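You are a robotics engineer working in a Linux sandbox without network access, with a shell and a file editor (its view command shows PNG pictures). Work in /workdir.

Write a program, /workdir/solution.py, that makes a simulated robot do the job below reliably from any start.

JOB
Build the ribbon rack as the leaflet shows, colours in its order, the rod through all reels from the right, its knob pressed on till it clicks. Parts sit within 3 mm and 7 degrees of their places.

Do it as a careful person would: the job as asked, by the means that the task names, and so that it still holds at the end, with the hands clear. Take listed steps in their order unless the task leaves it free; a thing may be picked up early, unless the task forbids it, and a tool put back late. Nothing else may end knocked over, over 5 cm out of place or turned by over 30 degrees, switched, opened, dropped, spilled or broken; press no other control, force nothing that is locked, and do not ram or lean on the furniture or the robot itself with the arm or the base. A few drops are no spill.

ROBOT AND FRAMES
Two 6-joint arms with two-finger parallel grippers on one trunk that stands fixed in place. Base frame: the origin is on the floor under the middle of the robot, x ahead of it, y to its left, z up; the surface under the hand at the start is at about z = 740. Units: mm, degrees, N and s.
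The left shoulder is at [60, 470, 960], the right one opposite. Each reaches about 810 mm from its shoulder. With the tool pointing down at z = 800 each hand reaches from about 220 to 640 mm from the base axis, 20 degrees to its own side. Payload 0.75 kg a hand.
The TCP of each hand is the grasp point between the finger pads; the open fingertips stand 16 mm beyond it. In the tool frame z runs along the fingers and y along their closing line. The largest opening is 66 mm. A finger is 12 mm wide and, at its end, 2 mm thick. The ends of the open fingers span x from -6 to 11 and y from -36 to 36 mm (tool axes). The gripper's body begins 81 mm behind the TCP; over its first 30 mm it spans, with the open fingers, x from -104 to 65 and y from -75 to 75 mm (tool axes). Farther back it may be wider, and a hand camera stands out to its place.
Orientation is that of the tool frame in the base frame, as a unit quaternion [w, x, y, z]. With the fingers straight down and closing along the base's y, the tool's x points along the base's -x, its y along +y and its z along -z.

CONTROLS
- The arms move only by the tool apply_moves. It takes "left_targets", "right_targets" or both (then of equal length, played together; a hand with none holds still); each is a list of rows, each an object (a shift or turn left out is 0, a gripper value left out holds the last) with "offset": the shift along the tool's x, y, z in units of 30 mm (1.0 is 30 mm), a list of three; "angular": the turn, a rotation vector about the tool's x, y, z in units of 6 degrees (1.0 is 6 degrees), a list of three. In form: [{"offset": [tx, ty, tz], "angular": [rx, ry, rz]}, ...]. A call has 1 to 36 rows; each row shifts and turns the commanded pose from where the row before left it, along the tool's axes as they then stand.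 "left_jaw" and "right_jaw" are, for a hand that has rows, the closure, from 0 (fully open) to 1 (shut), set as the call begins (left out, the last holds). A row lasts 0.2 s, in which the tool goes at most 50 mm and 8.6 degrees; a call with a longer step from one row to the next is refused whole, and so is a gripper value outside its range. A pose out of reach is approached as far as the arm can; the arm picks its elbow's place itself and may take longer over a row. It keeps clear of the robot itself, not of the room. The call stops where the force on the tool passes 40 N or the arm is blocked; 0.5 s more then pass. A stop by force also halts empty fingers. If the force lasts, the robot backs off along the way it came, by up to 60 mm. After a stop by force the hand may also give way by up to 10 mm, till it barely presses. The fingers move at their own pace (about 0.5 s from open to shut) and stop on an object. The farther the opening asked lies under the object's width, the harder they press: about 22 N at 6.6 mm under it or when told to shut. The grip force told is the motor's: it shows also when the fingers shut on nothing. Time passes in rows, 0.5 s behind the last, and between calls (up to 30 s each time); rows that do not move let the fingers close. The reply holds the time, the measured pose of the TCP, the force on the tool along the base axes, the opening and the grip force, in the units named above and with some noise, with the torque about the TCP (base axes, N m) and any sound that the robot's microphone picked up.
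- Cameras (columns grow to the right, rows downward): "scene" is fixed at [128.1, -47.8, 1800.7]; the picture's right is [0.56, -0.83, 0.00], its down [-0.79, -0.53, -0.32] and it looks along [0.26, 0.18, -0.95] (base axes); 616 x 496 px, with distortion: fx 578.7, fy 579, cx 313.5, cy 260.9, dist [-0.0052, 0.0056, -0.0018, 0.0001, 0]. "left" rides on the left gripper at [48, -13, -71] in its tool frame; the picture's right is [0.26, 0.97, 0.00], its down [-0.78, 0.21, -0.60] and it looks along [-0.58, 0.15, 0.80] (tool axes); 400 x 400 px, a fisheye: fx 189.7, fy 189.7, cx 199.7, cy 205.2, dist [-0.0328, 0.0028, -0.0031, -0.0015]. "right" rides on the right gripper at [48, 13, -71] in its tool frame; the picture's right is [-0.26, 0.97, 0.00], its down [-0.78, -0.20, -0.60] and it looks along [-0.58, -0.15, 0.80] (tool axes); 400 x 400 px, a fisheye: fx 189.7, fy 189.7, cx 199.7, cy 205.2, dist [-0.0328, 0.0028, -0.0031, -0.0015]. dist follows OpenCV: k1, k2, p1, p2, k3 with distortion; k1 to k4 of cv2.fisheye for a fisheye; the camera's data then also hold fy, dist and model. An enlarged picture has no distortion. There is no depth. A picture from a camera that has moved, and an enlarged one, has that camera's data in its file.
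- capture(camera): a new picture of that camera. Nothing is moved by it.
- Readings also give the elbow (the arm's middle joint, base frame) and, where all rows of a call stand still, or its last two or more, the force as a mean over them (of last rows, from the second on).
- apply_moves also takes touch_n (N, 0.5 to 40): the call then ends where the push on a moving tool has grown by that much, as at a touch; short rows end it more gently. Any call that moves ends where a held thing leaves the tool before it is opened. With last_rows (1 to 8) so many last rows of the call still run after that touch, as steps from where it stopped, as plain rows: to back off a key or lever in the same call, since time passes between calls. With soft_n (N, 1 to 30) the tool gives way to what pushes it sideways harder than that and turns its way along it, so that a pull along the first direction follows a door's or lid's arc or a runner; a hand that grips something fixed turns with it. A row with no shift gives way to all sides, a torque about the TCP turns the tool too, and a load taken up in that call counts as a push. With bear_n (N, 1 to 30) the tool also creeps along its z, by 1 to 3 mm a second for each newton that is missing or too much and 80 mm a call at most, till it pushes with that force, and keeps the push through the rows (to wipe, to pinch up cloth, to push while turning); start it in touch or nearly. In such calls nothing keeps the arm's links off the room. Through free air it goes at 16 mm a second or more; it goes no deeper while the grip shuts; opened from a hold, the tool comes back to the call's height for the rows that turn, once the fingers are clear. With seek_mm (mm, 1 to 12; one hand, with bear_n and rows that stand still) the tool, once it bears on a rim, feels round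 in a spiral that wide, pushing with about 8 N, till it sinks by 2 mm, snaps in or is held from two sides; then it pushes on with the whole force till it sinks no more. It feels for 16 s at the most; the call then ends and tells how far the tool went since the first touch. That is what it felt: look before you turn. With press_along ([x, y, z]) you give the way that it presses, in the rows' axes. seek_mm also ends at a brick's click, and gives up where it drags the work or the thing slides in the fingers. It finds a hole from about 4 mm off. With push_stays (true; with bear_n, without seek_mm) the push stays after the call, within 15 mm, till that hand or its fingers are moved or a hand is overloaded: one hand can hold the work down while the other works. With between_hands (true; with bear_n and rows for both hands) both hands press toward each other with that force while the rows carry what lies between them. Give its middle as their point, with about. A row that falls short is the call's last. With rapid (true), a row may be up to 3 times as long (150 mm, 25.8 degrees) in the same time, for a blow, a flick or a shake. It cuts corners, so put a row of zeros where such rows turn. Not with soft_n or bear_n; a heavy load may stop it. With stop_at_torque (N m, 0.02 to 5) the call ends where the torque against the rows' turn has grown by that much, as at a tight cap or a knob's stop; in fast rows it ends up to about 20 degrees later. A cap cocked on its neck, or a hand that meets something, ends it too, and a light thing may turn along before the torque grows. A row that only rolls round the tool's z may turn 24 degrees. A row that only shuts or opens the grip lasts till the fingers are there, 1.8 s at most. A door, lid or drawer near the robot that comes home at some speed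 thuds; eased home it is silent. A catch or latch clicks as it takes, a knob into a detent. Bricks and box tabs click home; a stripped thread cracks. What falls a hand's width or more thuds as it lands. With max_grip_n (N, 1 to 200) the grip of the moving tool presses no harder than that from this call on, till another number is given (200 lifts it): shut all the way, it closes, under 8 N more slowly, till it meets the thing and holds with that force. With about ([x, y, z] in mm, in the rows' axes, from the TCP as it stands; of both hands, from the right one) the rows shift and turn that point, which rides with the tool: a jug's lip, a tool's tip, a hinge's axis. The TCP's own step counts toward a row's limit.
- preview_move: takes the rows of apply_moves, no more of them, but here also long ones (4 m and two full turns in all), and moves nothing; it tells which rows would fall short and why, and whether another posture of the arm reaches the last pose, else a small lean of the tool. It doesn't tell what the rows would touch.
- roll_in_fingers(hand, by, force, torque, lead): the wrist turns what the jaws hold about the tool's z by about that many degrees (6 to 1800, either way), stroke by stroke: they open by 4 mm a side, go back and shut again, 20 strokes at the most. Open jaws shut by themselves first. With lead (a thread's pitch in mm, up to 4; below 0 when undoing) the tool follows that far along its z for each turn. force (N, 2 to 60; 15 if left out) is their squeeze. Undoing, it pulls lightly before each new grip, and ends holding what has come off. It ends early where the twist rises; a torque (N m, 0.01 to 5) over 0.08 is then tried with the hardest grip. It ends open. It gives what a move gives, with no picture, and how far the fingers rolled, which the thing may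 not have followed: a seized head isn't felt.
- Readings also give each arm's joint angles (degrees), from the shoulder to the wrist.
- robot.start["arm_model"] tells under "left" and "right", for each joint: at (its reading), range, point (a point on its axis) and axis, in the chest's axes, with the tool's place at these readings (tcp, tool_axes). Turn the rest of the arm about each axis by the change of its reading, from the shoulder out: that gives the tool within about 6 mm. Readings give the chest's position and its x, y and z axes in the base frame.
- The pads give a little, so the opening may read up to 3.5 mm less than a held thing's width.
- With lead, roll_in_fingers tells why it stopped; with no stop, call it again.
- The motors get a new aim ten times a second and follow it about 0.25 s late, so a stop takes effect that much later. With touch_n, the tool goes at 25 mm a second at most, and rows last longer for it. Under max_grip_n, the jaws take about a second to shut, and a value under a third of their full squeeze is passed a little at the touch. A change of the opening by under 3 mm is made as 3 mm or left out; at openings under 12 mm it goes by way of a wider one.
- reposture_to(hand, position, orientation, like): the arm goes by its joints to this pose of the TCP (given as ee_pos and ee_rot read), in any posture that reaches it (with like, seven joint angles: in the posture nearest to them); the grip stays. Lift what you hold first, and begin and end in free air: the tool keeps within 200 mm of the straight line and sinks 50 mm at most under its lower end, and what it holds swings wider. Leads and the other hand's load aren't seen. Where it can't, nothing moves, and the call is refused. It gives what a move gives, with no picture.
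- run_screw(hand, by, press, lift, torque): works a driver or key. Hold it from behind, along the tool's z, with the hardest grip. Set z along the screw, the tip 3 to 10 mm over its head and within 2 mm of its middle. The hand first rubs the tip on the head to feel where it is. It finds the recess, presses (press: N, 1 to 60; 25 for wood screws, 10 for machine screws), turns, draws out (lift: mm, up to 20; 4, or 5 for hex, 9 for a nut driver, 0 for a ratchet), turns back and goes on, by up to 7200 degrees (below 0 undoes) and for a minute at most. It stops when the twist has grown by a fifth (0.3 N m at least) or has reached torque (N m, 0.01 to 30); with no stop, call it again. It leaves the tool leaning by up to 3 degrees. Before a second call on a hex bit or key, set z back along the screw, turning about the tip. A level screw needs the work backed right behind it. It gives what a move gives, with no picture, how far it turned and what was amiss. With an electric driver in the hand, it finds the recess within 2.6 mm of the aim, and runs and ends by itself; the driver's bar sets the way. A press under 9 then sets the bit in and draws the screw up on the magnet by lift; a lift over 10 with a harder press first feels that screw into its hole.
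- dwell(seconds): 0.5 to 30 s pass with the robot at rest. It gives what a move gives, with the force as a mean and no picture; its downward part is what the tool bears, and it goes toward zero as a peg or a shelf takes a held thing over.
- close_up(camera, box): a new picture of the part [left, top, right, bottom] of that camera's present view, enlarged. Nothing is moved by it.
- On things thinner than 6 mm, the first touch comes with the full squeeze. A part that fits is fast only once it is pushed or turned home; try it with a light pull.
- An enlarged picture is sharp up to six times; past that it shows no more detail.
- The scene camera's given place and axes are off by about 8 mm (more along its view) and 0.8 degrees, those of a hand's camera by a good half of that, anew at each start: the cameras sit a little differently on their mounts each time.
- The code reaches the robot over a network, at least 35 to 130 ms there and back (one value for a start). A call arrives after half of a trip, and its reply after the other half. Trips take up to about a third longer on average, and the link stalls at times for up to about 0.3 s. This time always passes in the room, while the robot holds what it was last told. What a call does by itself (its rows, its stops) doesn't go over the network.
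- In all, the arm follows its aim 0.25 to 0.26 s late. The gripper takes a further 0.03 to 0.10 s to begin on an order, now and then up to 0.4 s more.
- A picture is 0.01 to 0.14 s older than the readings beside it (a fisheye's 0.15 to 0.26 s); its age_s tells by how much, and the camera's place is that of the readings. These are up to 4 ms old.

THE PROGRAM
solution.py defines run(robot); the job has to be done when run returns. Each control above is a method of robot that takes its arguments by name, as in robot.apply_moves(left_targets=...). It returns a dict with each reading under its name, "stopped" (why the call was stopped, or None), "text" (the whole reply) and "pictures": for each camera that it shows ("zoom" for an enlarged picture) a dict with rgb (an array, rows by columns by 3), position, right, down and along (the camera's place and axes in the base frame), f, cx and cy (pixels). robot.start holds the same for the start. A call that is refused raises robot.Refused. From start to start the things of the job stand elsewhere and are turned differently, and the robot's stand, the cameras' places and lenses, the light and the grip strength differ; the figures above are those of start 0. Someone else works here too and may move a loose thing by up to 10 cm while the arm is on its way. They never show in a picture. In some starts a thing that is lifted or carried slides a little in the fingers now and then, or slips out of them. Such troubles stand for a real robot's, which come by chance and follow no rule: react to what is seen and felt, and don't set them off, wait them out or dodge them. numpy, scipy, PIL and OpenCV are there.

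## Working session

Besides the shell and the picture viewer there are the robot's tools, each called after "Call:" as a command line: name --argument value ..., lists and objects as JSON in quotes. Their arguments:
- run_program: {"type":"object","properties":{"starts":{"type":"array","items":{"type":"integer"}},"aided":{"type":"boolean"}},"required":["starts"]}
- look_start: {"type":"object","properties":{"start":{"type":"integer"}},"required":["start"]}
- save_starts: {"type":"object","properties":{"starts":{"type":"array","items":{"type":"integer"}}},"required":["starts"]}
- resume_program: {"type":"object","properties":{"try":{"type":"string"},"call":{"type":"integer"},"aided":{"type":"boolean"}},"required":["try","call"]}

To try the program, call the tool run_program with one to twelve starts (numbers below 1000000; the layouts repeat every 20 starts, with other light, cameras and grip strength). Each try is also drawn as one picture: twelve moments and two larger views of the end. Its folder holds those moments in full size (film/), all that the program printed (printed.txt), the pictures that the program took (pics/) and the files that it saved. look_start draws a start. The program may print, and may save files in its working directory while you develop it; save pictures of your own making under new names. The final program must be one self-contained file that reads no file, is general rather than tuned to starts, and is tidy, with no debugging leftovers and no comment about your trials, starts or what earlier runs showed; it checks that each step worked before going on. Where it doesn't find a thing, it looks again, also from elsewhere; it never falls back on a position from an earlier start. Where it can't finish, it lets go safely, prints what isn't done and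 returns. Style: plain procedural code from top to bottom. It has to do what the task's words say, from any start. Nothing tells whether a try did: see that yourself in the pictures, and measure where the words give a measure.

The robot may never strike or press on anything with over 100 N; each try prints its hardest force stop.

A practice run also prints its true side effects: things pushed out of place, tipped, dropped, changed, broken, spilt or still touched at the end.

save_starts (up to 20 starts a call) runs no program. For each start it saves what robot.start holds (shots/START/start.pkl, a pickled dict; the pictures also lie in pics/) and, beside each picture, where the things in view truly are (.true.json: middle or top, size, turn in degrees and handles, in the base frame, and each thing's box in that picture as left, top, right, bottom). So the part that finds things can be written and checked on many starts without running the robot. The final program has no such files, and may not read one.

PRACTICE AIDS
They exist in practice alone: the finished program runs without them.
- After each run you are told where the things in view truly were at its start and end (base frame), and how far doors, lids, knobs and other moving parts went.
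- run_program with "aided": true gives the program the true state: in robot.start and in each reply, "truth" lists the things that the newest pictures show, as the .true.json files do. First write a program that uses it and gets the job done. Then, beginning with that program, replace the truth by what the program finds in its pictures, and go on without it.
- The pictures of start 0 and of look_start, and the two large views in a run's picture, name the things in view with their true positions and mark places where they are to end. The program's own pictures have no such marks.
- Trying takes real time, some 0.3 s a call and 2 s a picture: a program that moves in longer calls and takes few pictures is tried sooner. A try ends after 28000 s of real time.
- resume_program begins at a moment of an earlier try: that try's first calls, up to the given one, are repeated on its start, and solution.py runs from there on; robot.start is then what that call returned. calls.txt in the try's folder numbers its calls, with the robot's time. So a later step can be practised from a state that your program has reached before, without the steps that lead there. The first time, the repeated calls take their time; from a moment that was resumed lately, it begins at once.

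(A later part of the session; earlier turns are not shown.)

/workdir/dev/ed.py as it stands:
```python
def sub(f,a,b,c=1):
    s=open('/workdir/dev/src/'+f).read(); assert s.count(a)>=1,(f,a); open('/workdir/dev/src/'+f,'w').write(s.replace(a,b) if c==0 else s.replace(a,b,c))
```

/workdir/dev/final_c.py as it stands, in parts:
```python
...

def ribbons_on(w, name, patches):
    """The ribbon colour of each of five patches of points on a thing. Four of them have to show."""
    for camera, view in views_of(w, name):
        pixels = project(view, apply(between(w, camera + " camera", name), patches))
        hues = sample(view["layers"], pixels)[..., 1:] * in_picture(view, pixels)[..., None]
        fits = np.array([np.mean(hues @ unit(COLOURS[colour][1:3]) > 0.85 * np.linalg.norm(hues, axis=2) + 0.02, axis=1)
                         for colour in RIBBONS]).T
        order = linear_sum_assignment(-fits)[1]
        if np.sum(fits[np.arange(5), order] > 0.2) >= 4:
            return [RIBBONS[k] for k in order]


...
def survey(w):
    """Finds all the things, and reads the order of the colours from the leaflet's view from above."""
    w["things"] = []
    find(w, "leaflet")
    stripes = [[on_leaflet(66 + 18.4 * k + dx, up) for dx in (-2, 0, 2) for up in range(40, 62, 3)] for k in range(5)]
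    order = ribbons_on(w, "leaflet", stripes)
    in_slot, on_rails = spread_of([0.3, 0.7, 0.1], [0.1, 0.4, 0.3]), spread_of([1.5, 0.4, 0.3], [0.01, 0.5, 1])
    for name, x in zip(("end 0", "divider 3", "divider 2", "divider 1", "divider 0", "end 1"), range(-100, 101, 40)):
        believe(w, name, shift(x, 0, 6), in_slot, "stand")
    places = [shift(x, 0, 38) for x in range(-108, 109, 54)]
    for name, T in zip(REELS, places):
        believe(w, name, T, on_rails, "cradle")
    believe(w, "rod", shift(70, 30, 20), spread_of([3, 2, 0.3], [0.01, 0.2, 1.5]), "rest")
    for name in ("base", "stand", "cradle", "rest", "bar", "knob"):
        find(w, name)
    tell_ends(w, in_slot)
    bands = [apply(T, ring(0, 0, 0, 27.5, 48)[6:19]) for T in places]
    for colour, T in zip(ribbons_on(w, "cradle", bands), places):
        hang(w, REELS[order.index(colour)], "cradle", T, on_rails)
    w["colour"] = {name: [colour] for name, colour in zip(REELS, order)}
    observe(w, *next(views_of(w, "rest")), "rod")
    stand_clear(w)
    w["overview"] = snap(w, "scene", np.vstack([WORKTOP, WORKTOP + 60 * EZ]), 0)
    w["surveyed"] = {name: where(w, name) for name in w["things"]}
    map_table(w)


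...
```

```bash
cd /workdir/dev; python3 - <<'E'
from ed import sub
sub('find.py','''def ribbons_on(w, name, patches):
    """The ribbon colour of each of five patches of points on a thing. Four of them have to show."""''','''def ribbons_on(w, name, patches, count, share):
    """The ribbon colour of each of five patches of points on a thing, from the first picture in which
    a count of them show theirs over a share of their points."""''')
sub('find.py','''order] > 0.2) >= 4:''','''order] > share) >= count:''')
sub('find.py','''ribbons_on(w, "leaflet", stripes)''','''ribbons_on(w, "leaflet", stripes, 5, 0.55)''')
sub('find.py','''ribbons_on(w, "cradle", bands)''','''ribbons_on(w, "cradle", bands, 4, 0.2)''')
E
grep -n "ribbons_on" src/debug.py; ./b.sh; cp ../solution.py final_c.py; python3 lint.py; OMP_NUM_THREADS=1 python3 smoke.py | tail -3; grep -n -i -E "debug|truth|pickle|open\(|dbg|start [0-9]" ../solution.py; awk 'length>120' ../solution.py | wc -l; wc -l ../solution.py; diff final_a.py ../solution.py; OMP_NUM_THREADS=1 timeout 200 python3 replay.py 038_start274
```

```text
unused globals ['COLUMN', 'seat_plate', 'seat_reel', 'z']
Trouble while letting go: the left hand has stopped short
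Trouble while letting go: the right hand has stopped short
Not done: finding the parts, laying the base, setting in the end 1, setting in the end 0, setting in the divider 0, setting in the divider 1, setting in the divider 2, setting in the divider 3, setting in the reel 0, setting in the reel 1, setting in the reel 2, setting in the reel 3, setting in the reel 4, threading the rod, pressing the knob on, centring the rod, laying the bar, taking the hands away.
0
2581 ../solution.py
446a447,449
> TO_LAYERS = np.array([[1 / 3, 1 / 3, 1 / 3], [1.3, -1.3, 0], [0.45, 0.45, -0.9]], np.float32)
> 
> 
451,453c454,456
<     logs = np.log(cv2.GaussianBlur(rgb, (0, 0), 0.8) + 0.25 * np.median(rgb) + 4)
<     red, green, blue = cv2.split(logs)
<     layers = cv2.merge([(red + green + blue) / 3, 1.3 * (red - green), 0.9 * ((red + green) / 2 - blue)])
---
>     haze = 0.25 * float(np.median(rgb)) + 4
>     layers = cv2.transform(np.log(cv2.GaussianBlur(rgb, (0, 0), 0.8) + haze), TO_LAYERS)
>     view["ceiling"] = np.log(255 + haze)
1077a1081,1082
>     if np.linalg.norm(miss(w, hand, goal, PINCH)[0]) > 30:
>         raise Trouble("the %s hand has stopped short" % hand)
1384,1385c1389
< def against_table(view, back):
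<     """A picture's colours, taken against the table's."""
---
> def table_colour(view, back):
1389c1393
<     return view["layers"] - np.median(seen[seen[:, 0] >= np.percentile(seen[:, 0], 40)], axis=0)
---
>     return np.median(seen[seen[:, 0] >= np.percentile(seen[:, 0], 40)], axis=0)
1392,1393c1396,1397
< def likeness(layers, colours):
<     """How much each pixel looks like one of the colours, from 0 to 1."""
---
> def likeness(view, table, colours):
>     """How much each pixel looks like one of the colours, from 0 to 1. In a bright picture they are washed out."""
1395,1397c1399,1403
<     for light, a, b, stray in (COLOURS[colour] for colour in colours):
<         hue = 0.06 + 0.25 * np.hypot(a, b)
<         misfits.append(np.sum(((layers - [light, a, b]) / [stray, hue, hue]) ** 2, axis=-1))
---
>     for *colour, stray in (COLOURS[name] for name in colours):
>         shown = TO_LAYERS @ np.minimum(np.linalg.solve(TO_LAYERS, table + colour), view["ceiling"])
>         light, a, b = shown - table
>         hue, kept = 0.06 + 0.25 * np.hypot(a, b), max(light / colour[0], 0.1) if colour[0] > stray else 1
>         misfits.append(np.sum(((view["layers"] - shown) / [kept * stray, hue, hue]) ** 2, axis=-1))
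1455c1461
<     layers, compared = against_table(view, back), camera == "scene" and "overview" in w
---
>     table, compared = table_colour(view, back), camera == "scene" and "overview" in w
1458c1464
<     shade, edges = likeness(layers, colours), unknown_edges(w, camera, view)
---
>     shade, edges = likeness(view, table, colours), unknown_edges(w, camera, view)
1461c1467
<         change = np.linalg.norm(layers - against_table(old, back), axis=2)
---
>         change = np.linalg.norm(view["layers"] - table - old["layers"] + table_colour(old, back), axis=2)
1614c1620
< def sightings(w, camera, name, shape, colours, hints):
---
> def sightings(w, camera, name, shape, colours, hints, facing):
1620a1627
>     least = 0.62 if name == "leaflet" else 0.45
1628a1636
>         tries = [(T, spread) for T, spread in tries if T[:3, 0] @ facing >= 0]
1631c1639
<         fitted = observe(w, camera, zoom, name, 0.45, shape, 8) and not doubled(w, name)
---
>         fitted = observe(w, camera, zoom, name, least, shape, 8) and not doubled(w, name)
1634c1642
<             if observe(w, camera, zoom, name, 0.45, shape):
---
>             if observe(w, camera, zoom, name, least, shape):
1690c1698,1699
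<     """Looks for a thing, with all that stands on it, until a camera shows it."""
---
>     """Looks for a thing, with all that stands on it, until a camera shows it.
>     A holder or the rack looks much the same from behind, so it is taken not to have been turned right round."""
1695a1705
>     facing = where(w, name)[:3, 0] if load and "surveyed" in w else np.zeros(3)
1698c1708
<         for _ in sightings(w, camera, name, shape, colours, hints):
---
>         for _ in sightings(w, camera, name, shape, colours, hints, facing):
1717,1718c1727,1729
< def ribbons_on(w, name, patches):
<     """The ribbon colour of each of five patches of points on a thing. Four of them have to show."""
---
> def ribbons_on(w, name, patches, count, share):
>     """The ribbon colour of each of five patches of points on a thing, from the first picture in which
>     a count of them show theirs over a share of their points."""
1725c1736
<         if np.sum(fits[np.arange(5), order] > 0.2) >= 4:
---
>         if np.sum(fits[np.arange(5), order] > share) >= count:
1744c1755
<     bare = mean_under(view, apply(back, WORKTOP)[:, None], likeness(against_table(view, back), ["grey"])) > 0.3
---
>     bare = mean_under(view, apply(back, WORKTOP)[:, None], likeness(view, table_colour(view, back), ["grey"])) > 0.3
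1756c1767
<     order = ribbons_on(w, "leaflet", stripes)
---
>     order = ribbons_on(w, "leaflet", stripes, 5, 0.55)
1768c1779
<     for colour, T in zip(ribbons_on(w, "cradle", bands), places):
---
>     for colour, T in zip(ribbons_on(w, "cradle", bands, 4, 0.2), places):
2429a2441,2444
> def midrange(values):
>     return (values.min() + values.max()) / 2
> 
> 
2440c2455
<             if abs(offsets.mean()) < 0.7:
---
>             if abs(midrange(offsets)) < 0.6:
2442c2457
<             draw_rod(w, -0.9 * offsets.mean())
---
>             draw_rod(w, -0.85 * midrange(offsets))
2446c2461
<     if abs(offsets_along_rod(w).mean()) > 1.6:
---
>     if abs(midrange(offsets_along_rod(w))) > 1.4:
038_start274 same to the end 423 423 worst 0.0e+00, 95 s
```

Call:
run_program --starts '[283,284,285,286,287,288,289,290,291,292,293,294]' --aided false

```text
start 283: the program ran to its end; ended at 1976 s after 998 calls; force stops 0; side effects: none; picture: runs/039_start283/film.png
truly, at the start (base frame, mm): ribbon rack base middle [501.0, 16.0, 752.0], turned -12.0 degrees; rack end middle [477.0, 382.0, 784.0], turned -73.0 degrees; rack divider middle [489.0, 344.0, 783.0], turned -73.0 degrees; rack divider middle [500.0, 306.0, 783.0], turned -73.0 degrees; rack divider middle [512.0, 267.0, 783.0], turned -73.0 degrees; rack divider middle [523.0, 229.0, 783.0], turned -73.0 degrees; rack end middle [535.0, 191.0, 784.0], turned -73.0 degrees; red satin reel middle [316.0, 304.0, 778.0], turned 89.0 degrees; yellow satin reel middle [318.0, 466.0, 778.0], turned 89.0 degrees; green satin reel middle [315.0, 250.0, 778.0], turned 89.0 degrees; blue satin reel middle [317.0, 412.0, 778.0], turned 89.0 degrees; purple satin reel middle [316.0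, 358.0, 778.0], turned 89.0 degrees; reel rod middle [328.0, -239.0, 760.0], turned -7.0 degrees; guide bar middle [443.0, -246.0, 746.0], turned -74.0 degrees; rod knob middle [259.0, 106.0, 750.0], turned 84.0 degrees; slotted stand middle [506.0, 287.0, 750.0], turned -73.0 degrees
truly, at the end (base frame, mm): ribbon rack base middle [507.0, 97.0, 752.0], turned -74.0 degrees; rack end middle [486.0, 174.0, 786.0], turned -74.0 degrees; rack divider middle [529.0, 54.0, 785.0], turned -74.0 degrees; rack divider middle [521.0, 84.0, 785.0], turned -74.0 degrees; rack divider middle [512.0, 114.0, 785.0], turned -74.0 degrees; rack divider middle [504.0, 143.0, 785.0], turned -74.0 degrees; rack end middle [529.0, 18.0, 786.0], turned -74.0 degrees; red satin reel middle [500.0, 158.0, 789.0], turned -164.0 degrees; yellow satin reel middle [509.0, 128.0, 789.0], turned 16.0 degrees; green satin reel middle [517.0, 98.0, 789.0], turned 16.0 degrees; blue satin reel middle [526.0, 68.0, 789.0], turned 16.0 degrees; purple satin reel middle [534.0, 38.0, 789.0], turned 16.0 degrees; reel rod middle [524.0, -133.0, 748.0], turned -127.0 degrees; guide bar middle [443.0, -246.0, 746.0], turned -74.0 degrees; rod knob middle [259.0, 106.0, 750.0], turned 84.0 degrees; reel cradle middle [318.0, 358.0, 747.0], turned -91.0 degrees
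Trouble while laying the base: stopped in row 17 (left hand): the held thing left the tool; the commanded pose is now the measured one
Trouble while laying the base: the base has slipped out of the fingers
Trouble while setting in the end 0: stopped in row 4 (left hand): the held thing left the tool; the commanded pose is now the measured one
Trouble while setting in the end 0: the end 0 has slipped out of the fingers
Trouble while setting in the end 0: the end 0 does not go into its slot
Trouble while threading the rod: the rod does not get through
Trouble while threading the rod: the rod does not get through
Trouble while threading the rod: the rod does not get through
Trouble while threading the rod: the rod does not get through
Trouble while threading the rod: the rod does not get through
Trouble while threading the rod: the rod does not get through
Trouble while threading the rod: the rod does not get through
Trouble while threading the rod: stopped in row 5 (right hand): the held thing left the tool; the commanded pose is now the measured one
Trouble while threading the rod: the rod has slipped out of the fingers
Trouble while threading the rod: the rod does not get through
Trouble while threading the rod: the rod does not get through
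Trouble while threading the rod: the rod does not get through
Not done: threading the rod, pressing the knob on, centring the rod, laying the bar, taking the hands away.

start 284: the program ran to its end; ended at 625 s after 374 calls; force stops 0; side effects: none; picture: runs/039_start284/film.png
truly, at the start (base frame, mm): ribbon rack base middle [498.0, -14.0, 752.0], turned -107.0 degrees; rack end middle [591.0, 424.0, 784.0], turned -109.0 degrees; rack divider middle [578.0, 386.0, 783.0], turned -109.0 degrees; rack divider middle [565.0, 348.0, 783.0], turned -109.0 degrees; rack divider middle [552.0, 310.0, 783.0], turned -109.0 degrees; rack divider middle [539.0, 272.0, 783.0], turned -109.0 degrees; rack end middle [526.0, 235.0, 784.0], turned -109.0 degrees; red satin reel middle [338.0, 257.0, 778.0], turned 72.0 degrees; yellow satin reel middle [389.0, 411.0, 778.0], turned 71.0 degrees; green satin reel middle [321.0, 206.0, 778.0], turned 72.0 degrees; blue satin reel middle [372.0, 359.0, 778.0], turned 71.0 degrees; purple satin reel middle [355.0, 308.0, 778.0], turned 72.0 degrees; reel rod middle [387.0, -273.0, 760.0], turned 3.0 degrees; guide bar middle [486.0, -315.0, 746.0], turned 104.0 degrees; rod knob middle [370.0, 9.0, 750.0], turned -137.0 degrees; reel cradle middle [355.0, 308.0, 747.0], turned -109.0 degrees
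truly, at the end (base frame, mm): ribbon rack base middle [469.0, 23.0, 752.0], turned -97.0 degrees; rack end middle [478.0, 103.0, 786.0], turned -97.0 degrees; rack divider middle [473.0, -25.0, 785.0], turned -97.0 degrees; rack divider middle [477.0, 7.0, 785.0], turned -97.0 degrees; rack divider middle [481.0, 37.0, 785.0], turned -97.0 degrees; rack divider middle [485.0, 68.0, 785.0], turned -97.0 degrees; rack end middle [459.0, -56.0, 786.0], turned -97.0 degrees; red satin reel middle [486.0, 82.0, 789.0], turned -7.0 degrees; yellow satin reel middle [483.0, 53.0, 789.0], turned -7.0 degrees; green satin reel middle [479.0, 22.0, 789.0], turned -7.0 degrees; blue satin reel middle [475.0, -8.0, 789.0], turned -7.0 degrees; purple satin reel middle [471.0, -39.0, 789.0], turned -7.0 degrees; reel rod middle [479.0, 20.0, 792.0], turned -8.0 degrees; guide bar middle [436.0, 26.0, 818.0], turned -97.0 degrees; rod knob middle [490.0, 117.0, 792.0], turned -7.0 degrees; reel cradle middle [356.0, 308.0, 747.0], turned -108.0 degrees
The rack is built.

start 285: the program ran to its end; ended at 1308 s after 626 calls; force stops 0; side effects: none; picture: runs/039_start285/film.png
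truly, at the start (base frame, mm): ribbon rack base middle [449.0, -22.0, 752.0], turned 100.0 degrees; rack end middle [542.0, 344.0, 784.0], turned -81.0 degrees; rack divider middle [549.0, 305.0, 783.0], turned -81.0 degrees; rack divider middle [555.0, 265.0, 783.0], turned -81.0 degrees; rack divider middle [561.0, 226.0, 783.0], turned -81.0 degrees; rack divider middle [568.0, 187.0, 783.0], turned -81.0 degrees; rack end middle [574.0, 147.0, 784.0], turned -81.0 degrees; red satin reel middle [382.0, 274.0, 778.0], turned 75.0 degrees; yellow satin reel middle [423.0, 431.0, 778.0], turned 75.0 degrees; green satin reel middle [368.0, 222.0, 778.0], turned 76.0 degrees; blue satin reel middle [409.0, 378.0, 778.0], turned 75.0 degrees; purple satin reel middle [396.0, 326.0, 778.0], turned 75.0 degrees; reel rod middle [444.0, -322.0, 760.0], turned -1.0 degrees; guide bar middle [384.0, -335.0, 762.0], turned -90.0 degrees; rod knob middle [303.0, 102.0, 750.0], turned 42.0 degrees; reel cradle middle [396.0, 326.0, 747.0], turned -105.0 degrees
truly, at the end (base frame, mm): ribbon rack base middle [404.0, -18.0, 752.0], turned -105.0 degrees; rack end middle [424.0, 59.0, 786.0], turned -105.0 degrees; rack divider middle [402.0, -65.0, 785.0], turned -105.0 degrees; rack divider middle [410.0, -35.0, 785.0], turned -105.0 degrees; rack divider middle [417.0, -6.0, 785.0], turned -105.0 degrees; rack divider middle [425.0, 24.0, 785.0], turned -105.0 degrees; rack end middle [383.0, -95.0, 786.0], turned -105.0 degrees; red satin reel middle [429.0, 38.0, 789.0], turned -15.0 degrees; yellow satin reel middle [421.0, 10.0, 789.0], turned -15.0 degrees; green satin reel middle [413.0, -19.0, 789.0], turned -15.0 degrees; blue satin reel middle [405.0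, -49.0, 789.0], turned -15.0 degrees; purple satin reel middle [397.0, -79.0, 789.0], turned -15.0 degrees; reel rod middle [412.0, -22.0, 792.0], turned -13.0 degrees; guide bar middle [373.0, -9.0, 818.0], turned 75.0 degrees; rod knob middle [437.0, 72.0, 792.0], turned 165.0 degrees; reel cradle middle [396.0, 326.0, 747.0], turned -105.0 degrees
Trouble while laying the base: stopped in row 13 (right hand): the held thing left the tool; the commanded pose is now the measured one
Trouble while laying the base: the base has slipped out of the fingers
Trouble while setting in the end 1: stopped in row 5 (left hand): the held thing left the tool; the commanded pose is now the measured one
Trouble while setting in the end 1: the end 1 has slipped out of the fingers
Trouble while setting in the divider 3: a place is out of the left hand's reach
Trouble while setting in the divider 3: a place is out of the left hand's reach
Trouble while setting in the divider 3: a place is out of the left hand's reach
Trouble while setting in the divider 3: the divider 3 is not where it was
Trouble while setting in the divider 3: the divider 3 is not where it was
Trouble while setting in the divider 3: the divider 3 is not where it was
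Trouble while setting in the divider 3: the divider 3 is not where it was
Trouble while setting in the divider 3: the divider 3 is not where it was
The rack is built.

start 286: the program ran to its end; ended at 657 s after 410 calls; force stops 0; side effects: none; picture: runs/039_start286/film.png
truly, at the start (base frame, mm): ribbon rack base middle [453.0, -69.0, 752.0], turned 70.0 degrees; rack end middle [486.0, 320.0, 784.0], turned -84.0 degrees; rack divider middle [491.0, 280.0, 783.0], turned -84.0 degrees; rack divider middle [495.0, 240.0, 783.0], turned -84.0 degrees; rack divider middle [500.0, 201.0, 783.0], turned -84.0 degrees; rack divider middle [504.0, 161.0, 783.0], turned -84.0 degrees; rack end middle [508.0, 121.0, 784.0], turned -84.0 degrees; red satin reel middle [229.0, 98.0, 778.0], turned 90.0 degrees; yellow satin reel middle [229.0, 260.0, 778.0], turned 90.0 degrees; green satin reel middle [229.0, 44.0, 778.0], turned 90.0 degrees; blue satin reel middle [229.0, 206.0, 778.0], turned 90.0 degrees; purple satin reel middle [229.0, 152.0, 778.0], turned 90.0 degrees; reel rod middle [325.0, -342.0, 760.0], turned -8.0 degrees; guide bar middle [285.0, -191.0, 746.0], turned -103.0 degrees; rod knob middle [299.0, -3.0, 750.0], turned -119.0 degrees; reel cradle middle [229.0, 152.0, 747.0], turned -90.0 degrees
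truly, at the end (base frame, mm): ribbon rack base middle [384.0, 39.0, 752.0], turned -81.0 degrees; rack end middle [370.0, 118.0, 786.0], turned -80.0 degrees; rack divider middle [401.0, -5.0, 785.0], turned -81.0 degrees; rack divider middle [396.0, 25.0, 785.0], turned -80.0 degrees; rack divider middle [391.0, 56.0, 785.0], turned -81.0 degrees; rack divider middle [386.0, 86.0, 785.0], turned -80.0 degrees; rack end middle [397.0, -40.0, 786.0], turned -80.0 degrees; red satin reel middle [383.0, 100.0, 789.0], turned -170.0 degrees; yellow satin reel middle [388.0, 71.0, 789.0], turned -170.0 degrees; green satin reel middle [393.0, 41.0, 789.0], turned -170.0 degrees; blue satin reel middle [398.0, 11.0, 789.0], turned 10.0 degrees; purple satin reel middle [403.0, -20.0, 789.0], turned 9.0 degrees; reel rod middle [394.0, 38.0, 792.0], turned 9.0 degrees; guide bar middle [352.0, 33.0, 818.0], turned -80.0 degrees; rod knob middle [377.0, 134.0, 792.0], turned 10.0 degrees; rod rest middle [293.0, -351.0, 751.0], turned -97.0 degrees
The rack is built.

start 287: the program ran to its end; ended at 819 s after 451 calls; force stops 0; side effects: none; picture: runs/039_start287/film.png
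truly, at the start (base frame, mm): ribbon rack base middle [457.0, -72.0, 752.0], turned 11.0 degrees; rack end middle [512.0, 250.0, 784.0], turned -103.0 degrees; rack divider middle [503.0, 211.0, 783.0], turned -103.0 degrees; rack divider middle [494.0, 172.0, 783.0], turned -103.0 degrees; rack divider middle [486.0, 133.0, 783.0], turned -103.0 degrees; rack divider middle [477.0, 94.0, 783.0], turned -103.0 degrees; rack end middle [468.0, 55.0, 784.0], turned -103.0 degrees; red satin reel middle [302.0, 169.0, 778.0], turned 67.0 degrees; yellow satin reel middle [366.0, 318.0, 778.0], turned 67.0 degrees; green satin reel middle [280.0, 120.0, 778.0], turned 67.0 degrees; blue satin reel middle [344.0, 268.0, 778.0], turned 67.0 degrees; purple satin reel middle [323.0, 219.0, 778.0], turned 67.0 degrees; reel rod middle [325.0, -284.0, 760.0], turned -4.0 degrees; guide bar middle [420.0, -332.0, 746.0], turned 79.0 degrees; rod knob middle [267.0, -8.0, 750.0], turned 108.0 degrees; reel cradle middle [323.0, 219.0, 747.0], turned -113.0 degrees
truly, at the end (base frame, mm): ribbon rack base middle [312.0, -36.0, 752.0], turned -100.0 degrees; rack end middle [326.0, 43.0, 786.0], turned -100.0 degrees; rack divider middle [314.0, -83.0, 785.0], turned -100.0 degrees; rack divider middle [319.0, -53.0, 785.0], turned -100.0 degrees; rack divider middle [325.0, -23.0, 785.0], turned -100.0 degrees; rack divider middle [330.0, 8.0, 785.0], turned -100.0 degrees; rack end middle [299.0, -115.0, 786.0], turned -100.0 degrees; red satin reel middle [332.0, 22.0, 789.0], turned -9.0 degrees; yellow satin reel middle [328.0, -7.0, 789.0], turned -10.0 degrees; green satin reel middle [322.0, -37.0, 789.0], turned -10.0 degrees; blue satin reel middle [317.0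, -68.0, 789.0], turned -10.0 degrees; purple satin reel middle [312.0, -98.0, 789.0], turned 171.0 degrees; reel rod middle [322.0, -39.0, 792.0], turned -9.0 degrees; guide bar middle [280.0, -31.0, 818.0], turned -100.0 degrees; rod knob middle [338.0, 56.0, 792.0], turned -9.0 degrees; rod rest middle [294.0, -295.0, 751.0], turned -93.0 degrees
Trouble while pressing the knob on: the knob is not where it was
The rack is built.

start 288: the program ran to its end; ended at 662 s after 369 calls; force stops 0; side effects: none; picture: runs/039_start288/film.png
truly, at the start (base frame, mm): ribbon rack base middle [482.0, -3.0, 752.0], turned -77.0 degrees; rack end middle [455.0, 400.0, 784.0], turned -93.0 degrees; rack divider middle [453.0, 360.0, 783.0], turned -93.0 degrees; rack divider middle [451.0, 320.0, 783.0], turned -93.0 degrees; rack divider middle [448.0, 280.0, 783.0], turned -93.0 degrees; rack divider middle [446.0, 240.0, 783.0], turned -93.0 degrees; rack end middle [444.0, 200.0, 784.0], turned -93.0 degrees; red satin reel middle [301.0, 101.0, 778.0], turned 96.0 degrees; yellow satin reel middle [286.0, 262.0, 778.0], turned 95.0 degrees; green satin reel middle [306.0, 47.0, 778.0], turned 96.0 degrees; blue satin reel middle [291.0, 208.0, 778.0], turned 95.0 degrees; purple satin reel middle [296.0, 155.0, 778.0], turned 95.0 degrees; reel rod middle [395.0, -376.0, 760.0], turned -16.0 degrees; guide bar middle [438.0, -203.0, 746.0], turned 152.0 degrees; rod knob middle [224.0, -87.0, 750.0], turned 75.0 degrees; reel cradle middle [296.0, 155.0, 747.0], turned -85.0 degrees
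truly, at the end (base frame, mm): ribbon rack base middle [454.0, 25.0, 752.0], turned -98.0 degrees; rack end middle [466.0, 103.0, 786.0], turned -98.0 degrees; rack divider middle [457.0, -22.0, 785.0], turned -98.0 degrees; rack divider middle [461.0, 7.0, 785.0], turned -98.0 degrees; rack divider middle [466.0, 39.0, 785.0], turned -98.0 degrees; rack divider middle [471.0, 69.0, 785.0], turned -99.0 degrees; rack end middle [442.0, -54.0, 786.0], turned -98.0 degrees; red satin reel middle [474.0, 83.0, 789.0], turned 171.0 degrees; yellow satin reel middle [469.0, 55.0, 789.0], turned 171.0 degrees; green satin reel middle [464.0, 25.0, 789.0], turned -9.0 degrees; blue satin reel middle [459.0, -7.0, 789.0], turned -9.0 degrees; purple satin reel middle [455.0, -36.0, 789.0], turned 172.0 degrees; reel rod middle [464.0, 21.0, 792.0], turned -23.0 degrees; guide bar middle [422.0, 29.0, 818.0], turned 81.0 degrees; rod knob middle [479.0, 117.0, 792.0], turned -9.0 degrees; rod rest middle [362.0, -381.0, 751.0], turned -105.0 degrees
The rack is built.

start 289: the program ran to its end; ended at 714 s after 418 calls; force stops 0; side effects: none; picture: runs/039_start289/film.png
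truly, at the start (base frame, mm): ribbon rack base middle [420.0, -39.0, 752.0], turned 121.0 degrees; rack end middle [585.0, 368.0, 784.0], turned -97.0 degrees; rack divider middle [580.0, 328.0, 783.0], turned -97.0 degrees; rack divider middle [575.0, 289.0, 783.0], turned -97.0 degrees; rack divider middle [570.0, 249.0, 783.0], turned -97.0 degrees; rack divider middle [565.0, 209.0, 783.0], turned -97.0 degrees; rack end middle [560.0, 170.0, 784.0], turned -97.0 degrees; red satin reel middle [330.0, 240.0, 778.0], turned 83.0 degrees; yellow satin reel middle [350.0, 401.0, 778.0], turned 83.0 degrees; green satin reel middle [323.0, 186.0, 778.0], turned 83.0 degrees; blue satin reel middle [343.0, 347.0, 778.0], turned 83.0 degrees; purple satin reel middle [336.0, 293.0, 778.0], turned 83.0 degrees; reel rod middle [444.0, -340.0, 760.0], turned -28.0 degrees; guide bar middle [384.0, -325.0, 762.0], turned -117.0 degrees; rod knob middle [459.0, 107.0, 750.0], turned 82.0 degrees; reel cradle middle [336.0, 293.0, 747.0], turned -97.0 degrees
truly, at the end (base frame, mm): ribbon rack base middle [355.0, -22.0, 752.0], turned -104.0 degrees; rack end middle [374.0, 56.0, 786.0], turned -103.0 degrees; rack divider middle [354.0, -70.0, 785.0], turned -103.0 degrees; rack divider middle [362.0, -40.0, 785.0], turned -104.0 degrees; rack divider middle [369.0, -10.0, 785.0], turned -104.0 degrees; rack divider middle [376.0, 21.0, 785.0], turned -104.0 degrees; rack end middle [337.0, -100.0, 786.0], turned -103.0 degrees; red satin reel middle [379.0, 35.0, 789.0], turned -13.0 degrees; yellow satin reel middle [373.0, 6.0, 789.0], turned 167.0 degrees; green satin reel middle [366.0, -24.0, 789.0], turned 167.0 degrees; blue satin reel middle [359.0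, -53.0, 789.0], turned 167.0 degrees; purple satin reel middle [352.0, -84.0, 789.0], turned 167.0 degrees; reel rod middle [365.0, -26.0, 792.0], turned -14.0 degrees; guide bar middle [324.0, -15.0, 818.0], turned -103.0 degrees; rod knob middle [387.0, 68.0, 792.0], turned -13.0 degrees; rod rest middle [411.0, -338.0, 751.0], turned -117.0 degrees
Trouble while laying the base: the base is not where it was
The rack is built.

start 290: the program ran to its end; ended at 652 s after 384 calls; force stops 0; side effects: none; picture: runs/039_start290/film.png
truly, at the start (base frame, mm): ribbon rack base middle [488.0, 31.0, 752.0], turned -134.0 degrees; rack end middle [553.0, 404.0, 784.0], turned -104.0 degrees; rack divider middle [544.0, 365.0, 783.0], turned -104.0 degrees; rack divider middle [534.0, 326.0, 783.0], turned -104.0 degrees; rack divider middle [525.0, 288.0, 783.0], turned -104.0 degrees; rack divider middle [515.0, 249.0, 783.0], turned -104.0 degrees; rack end middle [506.0, 210.0, 784.0], turned -104.0 degrees; red satin reel middle [316.0, 278.0, 778.0], turned 70.0 degrees; yellow satin reel middle [371.0, 431.0, 778.0], turned 70.0 degrees; green satin reel middle [297.0, 228.0, 778.0], turned 70.0 degrees; blue satin reel middle [353.0, 380.0, 778.0], turned 70.0 degrees; purple satin reel middle [334.0, 329.0, 778.0], turned 70.0 degrees; reel rod middle [366.0, -294.0, 760.0], turned -35.0 degrees; guide bar middle [491.0, -221.0, 746.0], turned -92.0 degrees; rod knob middle [326.0, 23.0, 750.0], turned -117.0 degrees; reel cradle middle [334.0, 329.0, 747.0], turned -110.0 degrees
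truly, at the end (base frame, mm): ribbon rack base middle [428.0, 7.0, 752.0], turned -107.0 degrees; rack end middle [451.0, 84.0, 786.0], turned -107.0 degrees; rack divider middle [424.0, -40.0, 785.0], turned -107.0 degrees; rack divider middle [433.0, -10.0, 785.0], turned -107.0 degrees; rack divider middle [442.0, 19.0, 785.0], turned -107.0 degrees; rack divider middle [451.0, 49.0, 785.0], turned -107.0 degrees; rack end middle [404.0, -69.0, 786.0], turned -107.0 degrees; red satin reel middle [456.0, 62.0, 789.0], turned 162.0 degrees; yellow satin reel middle [448.0, 35.0, 789.0], turned 162.0 degrees; green satin reel middle [438.0, 5.0, 789.0], turned 163.0 degrees; blue satin reel middle [429.0, -24.0, 789.0], turned -17.0 degrees; purple satin reel middle [420.0, -53.0, 789.0], turned -17.0 degrees; reel rod middle [437.0, 2.0, 792.0], turned 163.0 degrees; guide bar middle [397.0, 18.0, 818.0], turned -107.0 degrees; rod knob middle [466.0, 95.0, 792.0], turned -17.0 degrees; reel cradle middle [333.0, 330.0, 747.0], turned -110.0 degrees
Trouble while laying the base: the base is not where it was
The rack is built.

start 291: the program ran to its end; ended at 954 s after 521 calls; force stops 0; side effects: none; picture: runs/039_start291/film.png
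truly, at the start (base frame, mm): ribbon rack base middle [451.0, -273.0, 752.0], turned -86.0 degrees; rack end middle [480.0, 217.0, 784.0], turned -105.0 degrees; rack divider middle [469.0, 178.0, 783.0], turned -105.0 degrees; rack divider middle [459.0, 139.0, 783.0], turned -105.0 degrees; rack divider middle [449.0, 100.0, 783.0], turned -105.0 degrees; rack divider middle [439.0, 62.0, 783.0], turned -105.0 degrees; rack end middle [429.0, 23.0, 784.0], turned -105.0 degrees; red satin reel middle [252.0, 140.0, 778.0], turned 80.0 degrees; yellow satin reel middle [281.0, 300.0, 778.0], turned 79.0 degrees; green satin reel middle [242.0, 87.0, 778.0], turned 80.0 degrees; blue satin reel middle [271.0, 247.0, 778.0], turned 79.0 degrees; purple satin reel middle [262.0, 193.0, 778.0], turned 80.0 degrees; reel rod middle [276.0, -394.0, 760.0], turned -7.0 degrees; guide bar middle [312.0, -140.0, 746.0], turned -104.0 degrees; rod knob middle [236.0, -95.0, 750.0], turned 141.0 degrees; slotted stand middle [454.0, 120.0, 750.0], turned -105.0 degrees
truly, at the end (base frame, mm): ribbon rack base middle [345.0, -104.0, 752.0], turned -115.0 degrees; rack end middle [379.0, -32.0, 786.0], turned -115.0 degrees; rack divider middle [335.0, -151.0, 785.0], turned 65.0 degrees; rack divider middle [348.0, -123.0, 785.0], turned -115.0 degrees; rack divider middle [361.0, -95.0, 785.0], turned -115.0 degrees; rack divider middle [374.0, -67.0, 785.0], turned -115.0 degrees; rack end middle [311.0, -177.0, 786.0], turned -115.0 degrees; red satin reel middle [380.0, -54.0, 789.0], turned -25.0 degrees; yellow satin reel middle [368.0, -81.0, 789.0], turned -25.0 degrees; green satin reel middle [355.0, -108.0, 789.0], turned -25.0 degrees; blue satin reel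 middle [342.0, -137.0, 789.0], turned -25.0 degrees; purple satin reel middle [329.0, -164.0, 789.0], turned -25.0 degrees; reel rod middle [354.0, -111.0, 792.0], turned -25.0 degrees; guide bar middle [316.0, -91.0, 818.0], turned -115.0 degrees; rod knob middle [395.0, -23.0, 792.0], turned -25.0 degrees; rod rest middle [245.0, -404.0, 751.0], turned -96.0 degrees
Trouble while setting in the divider 3: stopped in row 8 (left hand): the held thing left the tool; the commanded pose is now the measured one
Trouble while setting in the divider 3: the divider 3 has slipped out of the fingers
Trouble while setting in the divider 3: the divider 3 is not where it was
The rack is built.

start 292: the program ran to its end; ended at 637 s after 391 calls; force stops 0; side effects: none; picture: runs/039_start292/film.png
truly, at the start (base frame, mm): ribbon rack base middle [510.0, 10.0, 752.0], turned -68.0 degrees; rack end middle [514.0, 428.0, 784.0], turned -81.0 degrees; rack divider middle [520.0, 388.0, 783.0], turned -81.0 degrees; rack divider middle [526.0, 349.0, 783.0], turned -81.0 degrees; rack divider middle [532.0, 309.0, 783.0], turned -81.0 degrees; rack divider middle [539.0, 270.0, 783.0], turned -81.0 degrees; rack end middle [545.0, 230.0, 784.0], turned -81.0 degrees; red satin reel middle [393.0, 262.0, 778.0], turned 88.0 degrees; yellow satin reel middle [400.0, 424.0, 778.0], turned 87.0 degrees; green satin reel middle [391.0, 208.0, 778.0], turned 88.0 degrees; blue satin reel middle [398.0, 370.0, 778.0], turned 87.0 degrees; purple satin reel middle [395.0, 316.0, 778.0], turned 88.0 degrees; reel rod middle [370.0, -309.0, 760.0], turned 2.0 degrees; guide bar middle [537.0, -196.0, 746.0], turned -4.0 degrees; rod knob middle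 [313.0, 29.0, 750.0], turned 155.0 degrees; rod rest middle [340.0, -323.0, 751.0], turned -87.0 degrees
truly, at the end (base frame, mm): ribbon rack base middle [453.0, 33.0, 752.0], turned -97.0 degrees; rack end middle [462.0, 112.0, 786.0], turned -97.0 degrees; rack divider middle [457.0, -14.0, 785.0], turned -97.0 degrees; rack divider middle [461.0, 17.0, 785.0], turned -97.0 degrees; rack divider middle [465.0, 47.0, 785.0], turned -97.0 degrees; rack divider middle [469.0, 78.0, 785.0], turned -97.0 degrees; rack end middle [442.0, -46.0, 786.0], turned -97.0 degrees; red satin reel middle [471.0, 92.0, 789.0], turned -7.0 degrees; yellow satin reel middle [467.0, 63.0, 789.0], turned -7.0 degrees; green satin reel middle [463.0, 33.0, 789.0], turned -7.0 degrees; blue satin reel middle [459.0, 2.0, 789.0], turned 172.0 degrees; purple satin reel middle [455.0, -28.0, 789.0], turned 172.0 degrees; reel rod middle [463.0, 31.0, 792.0], turned -11.0 degrees; guide bar middle [420.0, 37.0, 818.0], turned 83.0 degrees; rod knob middle [475.0, 127.0, 792.0], turned -7.0 degrees; rod rest middle [341.0, -323.0, 751.0], turned -86.0 degrees
The rack is built.

start 293: the program ran to its end; ended at 667 s after 419 calls; force stops 0; side effects: none; picture: runs/039_start293/film.png
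truly, at the start (base frame, mm): ribbon rack base middle [386.0, 114.0, 752.0], turned 1.0 degrees; rack end middle [413.0, 486.0, 784.0], turned -84.0 degrees; rack divider middle [417.0, 447.0, 783.0], turned -84.0 degrees; rack divider middle [421.0, 407.0, 783.0], turned -84.0 degrees; rack divider middle [425.0, 367.0, 783.0], turned -84.0 degrees; rack divider middle [429.0, 327.0, 783.0], turned -84.0 degrees; rack end middle [433.0, 287.0, 784.0], turned -84.0 degrees; red satin reel middle [233.0, 278.0, 778.0], turned 81.0 degrees; yellow satin reel middle [259.0, 438.0, 778.0], turned 81.0 degrees; green satin reel middle [225.0, 224.0, 778.0], turned 81.0 degrees; blue satin reel middle [250.0, 384.0, 778.0], turned 81.0 degrees; purple satin reel middle [242.0, 331.0, 778.0], turned 81.0 degrees; reel rod middle [360.0, -223.0, 760.0], turned -19.0 degrees; guide bar middle [320.0, -81.0, 746.0], turned 179.0 degrees; rod knob middle [240.0, 107.0, 750.0], turned -102.0 degrees; reel cradle middle [242.0, 331.0, 747.0], turned -99.0 degrees
truly, at the end (base frame, mm): ribbon rack base middle [368.0, 96.0, 752.0], turned -84.0 degrees; rack end middle [360.0, 176.0, 786.0], turned -84.0 degrees; rack divider middle [383.0, 51.0, 785.0], turned -84.0 degrees; rack divider middle [380.0, 82.0, 785.0], turned -84.0 degrees; rack divider middle [377.0, 113.0, 785.0], turned -85.0 degrees; rack divider middle [374.0, 143.0, 785.0], turned -84.0 degrees; rack end middle [376.0, 17.0, 786.0], turned -84.0 degrees; red satin reel middle [373.0, 157.0, 789.0], turned 6.0 degrees; yellow satin reel middle [375.0, 129.0, 789.0], turned -174.0 degrees; green satin reel middle [378.0, 99.0, 789.0], turned 5.0 degrees; blue satin reel middle [381.0, 67.0, 789.0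], turned 5.0 degrees; purple satin reel middle [384.0, 36.0, 789.0], turned 6.0 degrees; reel rod middle [378.0, 96.0, 792.0], turned -180.0 degrees; guide bar middle [336.0, 93.0, 818.0], turned -84.0 degrees; rod knob middle [369.0, 192.0, 792.0], turned 5.0 degrees; reel cradle middle [241.0, 331.0, 747.0], turned -99.0 degrees
The rack is built.

start 294: the program ran to its end; ended at 694 s after 393 calls; force stops 0; side effects: none; picture: runs/039_start294/film.png
truly, at the start (base frame, mm): ribbon rack base middle [354.0, -127.0, 752.0], turned -138.0 degrees; rack end middle [457.0, 313.0, 784.0], turned -73.0 degrees; rack divider middle [469.0, 275.0, 783.0], turned -73.0 degrees; rack divider middle [481.0, 236.0, 783.0], turned -73.0 degrees; rack divider middle [493.0, 198.0, 783.0], turned -73.0 degrees; rack divider middle [505.0, 160.0, 783.0], turned -73.0 degrees; rack end middle [517.0, 122.0, 784.0], turned -73.0 degrees; red satin reel middle [272.0, 163.0, 778.0], turned 103.0 degrees; yellow satin reel middle [235.0, 320.0, 778.0], turned 103.0 degrees; green satin reel middle [284.0, 110.0, 778.0], turned 103.0 degrees; blue satin reel middle [248.0, 268.0, 778.0], turned 103.0 degrees; purple satin reel middle [260.0, 215.0, 778.0], turned 103.0 degrees; reel rod middle [421.0, -371.0, 760.0], turned 24.0 degrees; guide bar middle [372.0, -409.0, 762.0], turned -65.0 degrees; rod knob middle [359.0, 31.0, 750.0], turned 54.0 degrees; reel cradle middle [260.0, 215.0, 747.0], turned -77.0 degrees
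truly, at the end (base frame, mm): ribbon rack base middle [386.0, -16.0, 752.0], turned -105.0 degrees; rack end middle [407.0, 61.0, 786.0], turned -105.0 degrees; rack divider middle [383.0, -63.0, 785.0], turned -105.0 degrees; rack divider middle [391.0, -33.0, 785.0], turned -105.0 degrees; rack divider middle [400.0, -4.0, 785.0], turned -105.0 degrees; rack divider middle [408.0, 26.0, 785.0], turned -105.0 degrees; rack end middle [364.0, -93.0, 786.0], turned -105.0 degrees; red satin reel middle [412.0, 41.0, 789.0], turned 164.0 degrees; yellow satin reel middle [404.0, 12.0, 789.0], turned 164.0 degrees; green satin reel middle [396.0, -18.0, 789.0], turned 164.0 degrees; blue satin reel middle [387.0, -47.0, 789.0], turned -16.0 degrees; purple satin reel middle [379.0, -77.0, 789.0], turned -16.0 degrees; reel rod middle [395.0, -21.0, 792.0], turned -25.0 degrees; guide bar middle [354.0, -9.0, 818.0], turned 74.0 degrees; rod knob middle [421.0, 72.0, 792.0], turned -16.0 degrees; rod rest middle [399.0, -396.0, 751.0], turned -65.0 degrees
The rack is built.
```

```bash
cd /workdir/dev; python3 judge.py <<'E'
284 469 23 478 103 459 -56 486 82 483 53 479 22 475 -8 471 -39 436 26 490 117 479 20
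285 404 -18 424 59 383 -95 429 38 421 10 413 -19 405 -49 397 -79 373 -9 437 72 412 -22
286 384 39 370 118 397 -40 383 100 388 71 393 41 398 11 403 -20 352 33 377 134 394 38
287 312 -36 326 43 299 -115 332 22 328 -7 322 -37 317 -68 312 -98 280 -31 338 56 322 -39
288 454 25 466 103 442 -54 474 83 469 55 464 25 459 -7 455 -36 422 29 479 117 464 21
289 355 -22 374 56 337 -100 379 35 373 6 366 -24 359 -53 352 -84 324 -15 387 68 365 -26
290 428 7 451 84 404 -69 456 62 448 35 438 5 429 -24 420 -53 397 18 466 95 437 2
291 345 -104 379 -32 311 -177 380 -54 368 -81 355 -108 342 -137 329 -164 316 -91 395 -23 354 -111
292 453 33 462 112 442 -46 471 92 467 63 463 33 459 2 455 -28 420 37 475 127 463 31
293 368 96 360 176 376 17 373 157 375 129 378 99 381 67 384 36 336 93 369 192 378 96
294 386 -16 407 61 364 -93 412 41 404 12 396 -18 387 -47 379 -77 354 -9 421 72 395 -21
E
cat judge.py; grep -n "def thread_rod" -A75 src/steps.py | head -150
```

```text
284 max 1.5 red 1.4,-0.1 yel -0.4,0.3 grn -0.2,0.0 blu -0.9,-0.4 pur -0.7,-0.7 bar 0.9,-1.1 knob -0.6,-0.3 rod 0.3,0.3
285 max 1.7 red 1.5,-0.2 yel -0.4,-0.8 grn -1.3,-1.0 blu -1.3,-1.1 pur -1.3,-1.1 bar -0.7,-0.3 knob -0.3,-1.3 rod 0.3,-1.2
286 max 1.8 red 1.7,-0.7 yel 0.1,-0.7 grn -0.5,-0.8 blu -1.0,-0.9 pur -0.6,-1.2 bar 0.5,-0.6 knob 0.4,-0.9 rod 1.2,-0.3
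287 max 1.5 red 1.5,-0.1 yel -0.3,0.9 grn -0.7,0.0 blu -0.3,0.3 pur -0.9,0.4 bar 0.5,-0.4 knob 0.1,0.1 rod -0.2,0.4
288 max 1.9 red 1.6,1.0 yel -0.9,0.3 grn -1.5,-0.1 blu -0.1,-0.2 pur -1.9,0.2 bar 0.9,-0.2 knob 0.5,0.8 rod 0.9,0.5
289 max 2.0 red 1.0,0.2 yel -0.4,1.1 grn -0.6,1.2 blu -1.8,1.0 pur -1.0,1.4 bar 0.3,0.2 knob 0.2,0.4 rod 0.1,0.7
290 max 2.3 red 1.2,0.6 yel -1.6,0.9 grn -1.0,0.1 blu -1.7,0.1 pur -2.3,-0.0 bar -1.4,-0.9 knob -0.1,0.5 rod 0.6,0.1
291 max 1.9 red 1.9,0.5 yel 0.4,1.1 grn -0.6,0.8 blu 0.2,1.3 pur -0.9,1.0 bar 0.5,0.2 knob 0.6,0.9 rod 1.0,1.1
292 max 1.8 red 1.2,0.4 yel -0.5,0.1 grn -1.3,-0.1 blu -1.0,-0.2 pur -1.7,-0.4 bar 0.2,-1.2 knob -0.8,0.0 rod -0.8,0.2
293 max 2.1 red 1.8,1.1 yel -1.1,0.3 grn -2.0,0.3 blu -0.8,0.0 pur -0.7,-0.1 bar -0.2,-0.1 knob -0.2,0.6 rod -0.5,-0.1
294 max 2.0 red 0.1,-0.3 yel -0.8,-0.2 grn -0.8,0.2 blu -1.4,-0.7 pur -1.4,-0.3 bar 1.9,-0.7 knob 1.0,0.0 rod 0.9,0.0
"""stdin: start  base x y  end0 x y  end1 x y | red yellow green blue purple | bar knob [rod] (x y each)"""
import sys,numpy as np
goal=dict(red=(-62,10),yel=(-31,10),grn=(0,10),blu=(31,10),pur=(62,10),bar=(0,-32),knob=(-95.2,10),rod=(1.5,10))
for l in sys.stdin:
    v=l.replace('|',' ').split()
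    if not v: continue
    p=np.array(v[1:],float).reshape(-1,2); b=p[0]; ex=p[2]-p[1]; ex/=np.linalg.norm(ex); R=np.array([ex,[-ex[1],ex[0]]])
    off={n:R@(q-b)-goal[n] for n,q in zip(goal,p[3:])}
    print(v[0],'max %.1f'%max(np.linalg.norm(o) for o in off.values()),' '.join('%s %.1f,%.1f'%(n,*o) for n,o in off.items()))
194:def thread_rod(w, name):
195-    """Holds the rod by its head and feeds it through the rack from the right, a bay at a time.
196-    To aim it, the left camera looks across the tip and the right one along the rod."""
197-    hand = "right"
198-    if threaded(w):
199-        pull_rod(w)
200-    take(w, name, [SEAT[name] @ turn(EX, a) for a in (0, 15, -15)])
201-    seat = rolled(w, hand, SEAT[name], (215, 0, 10))
202-
203-    def tip_at(x, dy=0.0, dz=0.0):
204-        return shift(x + ROD_LENGTH - seat[0, 3], dy, dz) @ seat
205-
206-    def see_tip():
207-        rattle(w)
208-        see_work(w, hand, box_corners((0, rod_tip(w)[0] + 150), (-58, 58), (0, 84)), ["end 1"], "left")
209-
210-    def feed(x, dy, dz):
211-        move(w, hand, [in_rack(w, hand, tip_at(x, dy, dz))], 20)
212-        see_tip()
213-        return rod_tip(w)[0] < x + 6
214-
215-    travel(w, hand, in_rack(w, hand, tip_at(115, 0, 10)))
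216-    base = where(w, "base")
217-    mouth, entering = apply(base, (95, ROD_Y, ROD_Z)), gripper(in_rack(w, hand, tip_at(65)), 42)
218-    watch(w, "left", mouth, base[:3, :3] @ [-0.3, -0.1, -1], entering)
219-    see_tip()
220-    move(w, hand, [in_rack(w, hand, tip_at(93))], 30)
221-    see_tip()
222-    watch(w, "left", mouth, base[:3, :3] @ [-0.3, 1, -0.5], entering)
223-    for dy, dz in ((0, 0), (0, -2), (0, 2.5), (2.5, -1), (-2.5, -1), (0, -4)):
224-        see_tip()
225-        look(w, hand, apply(where(w, "base"), box_corners((75, 125), (-50, 50), (0, 84))), ["base", "end 1", name])
226-        line_up(w, hand, tip_at(91, dy, dz), ROD_TIP, (3, 1, 1), 0.8)
227-        if feed(72, dy, dz) and feed(57, 0, min(dz, 0) - 0.5):
228-            break
229-        move(w, hand, [in_rack(w, hand, tip_at(93))], 30)
230-    else:
231-        raise Trouble("the rod does not find the first hole")
232-    watch(w, "left", apply(base, (-95, ROD_Y, ROD_Z)), base[:3, :3] @ [0.3, 1, -0.7])
233-    expect(w, "left", corners_of(w, "base"), ["base"])
234-    drift = np.zeros(2)
235-    for x in (31, 0, -31, -62, -100):
236-        for aside in ((0, 0.5), (0, 2.5), (2, 1), (-2, 1), (0, -2)):
237-            move(w, hand, [in_rack(w, hand, tip_at(x, *(aside - drift)))], 20)
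238-            jostle(w, "base", 3, 1)
239-            expect(w, "left", corners_of(w, "base"), ["base"])
240-            if rod_tip(w)[0] < x + 7:
241-                drift += 0.7 * ((between(w, "base", name) - seat)[1:3, 3] - aside)
242-                break
243-            move(w, hand, [in_rack(w, hand, tip_at(rod_tip(w)[0] + 10))], 20)
244-        else:
245-            raise Trouble("the rod does not get through")
246-    for _ in range(4):
247-        rattle(w)
248-        check_grip(w, hand)
249-        loosen(w, name, spread_of([2.5, 0.4, 0.4], 0.2))
250-        region = apply(where(w, "base"), box_corners((-110, -30), (-58, 58), (0, 84)))
251-        seen = look(w, "left", region, ["base", "end 0", name])
252-        short = (between(w, "base", name) - seat)[0, 3] if seen[-1] else 4
253-        if short < 1.5:
254-            return
255-        draw_rod(w, -0.5 - short)
256-    raise Trouble("the rod is not home")
257-
258-
259-STIFFNESS = np.array([1.35, 4.3, 4.1, 1.15, 2.1, 0.2])
260-MOST_LEAD = np.radians(7.1)
261-
262-
263-def squeeze(w, pushes, bias):
264-    """One step of pressing: each hand is kept at a pose and leads it by as much as its force takes.
265-    Tells whether the arms could press harder."""
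266-    aims, spare = {}, True
267-    for hand, (goal, force) in pushes.items():
268-        q = reading_for(w, hand, goal)
269-        T, points, axes = chain(hand, q)
```

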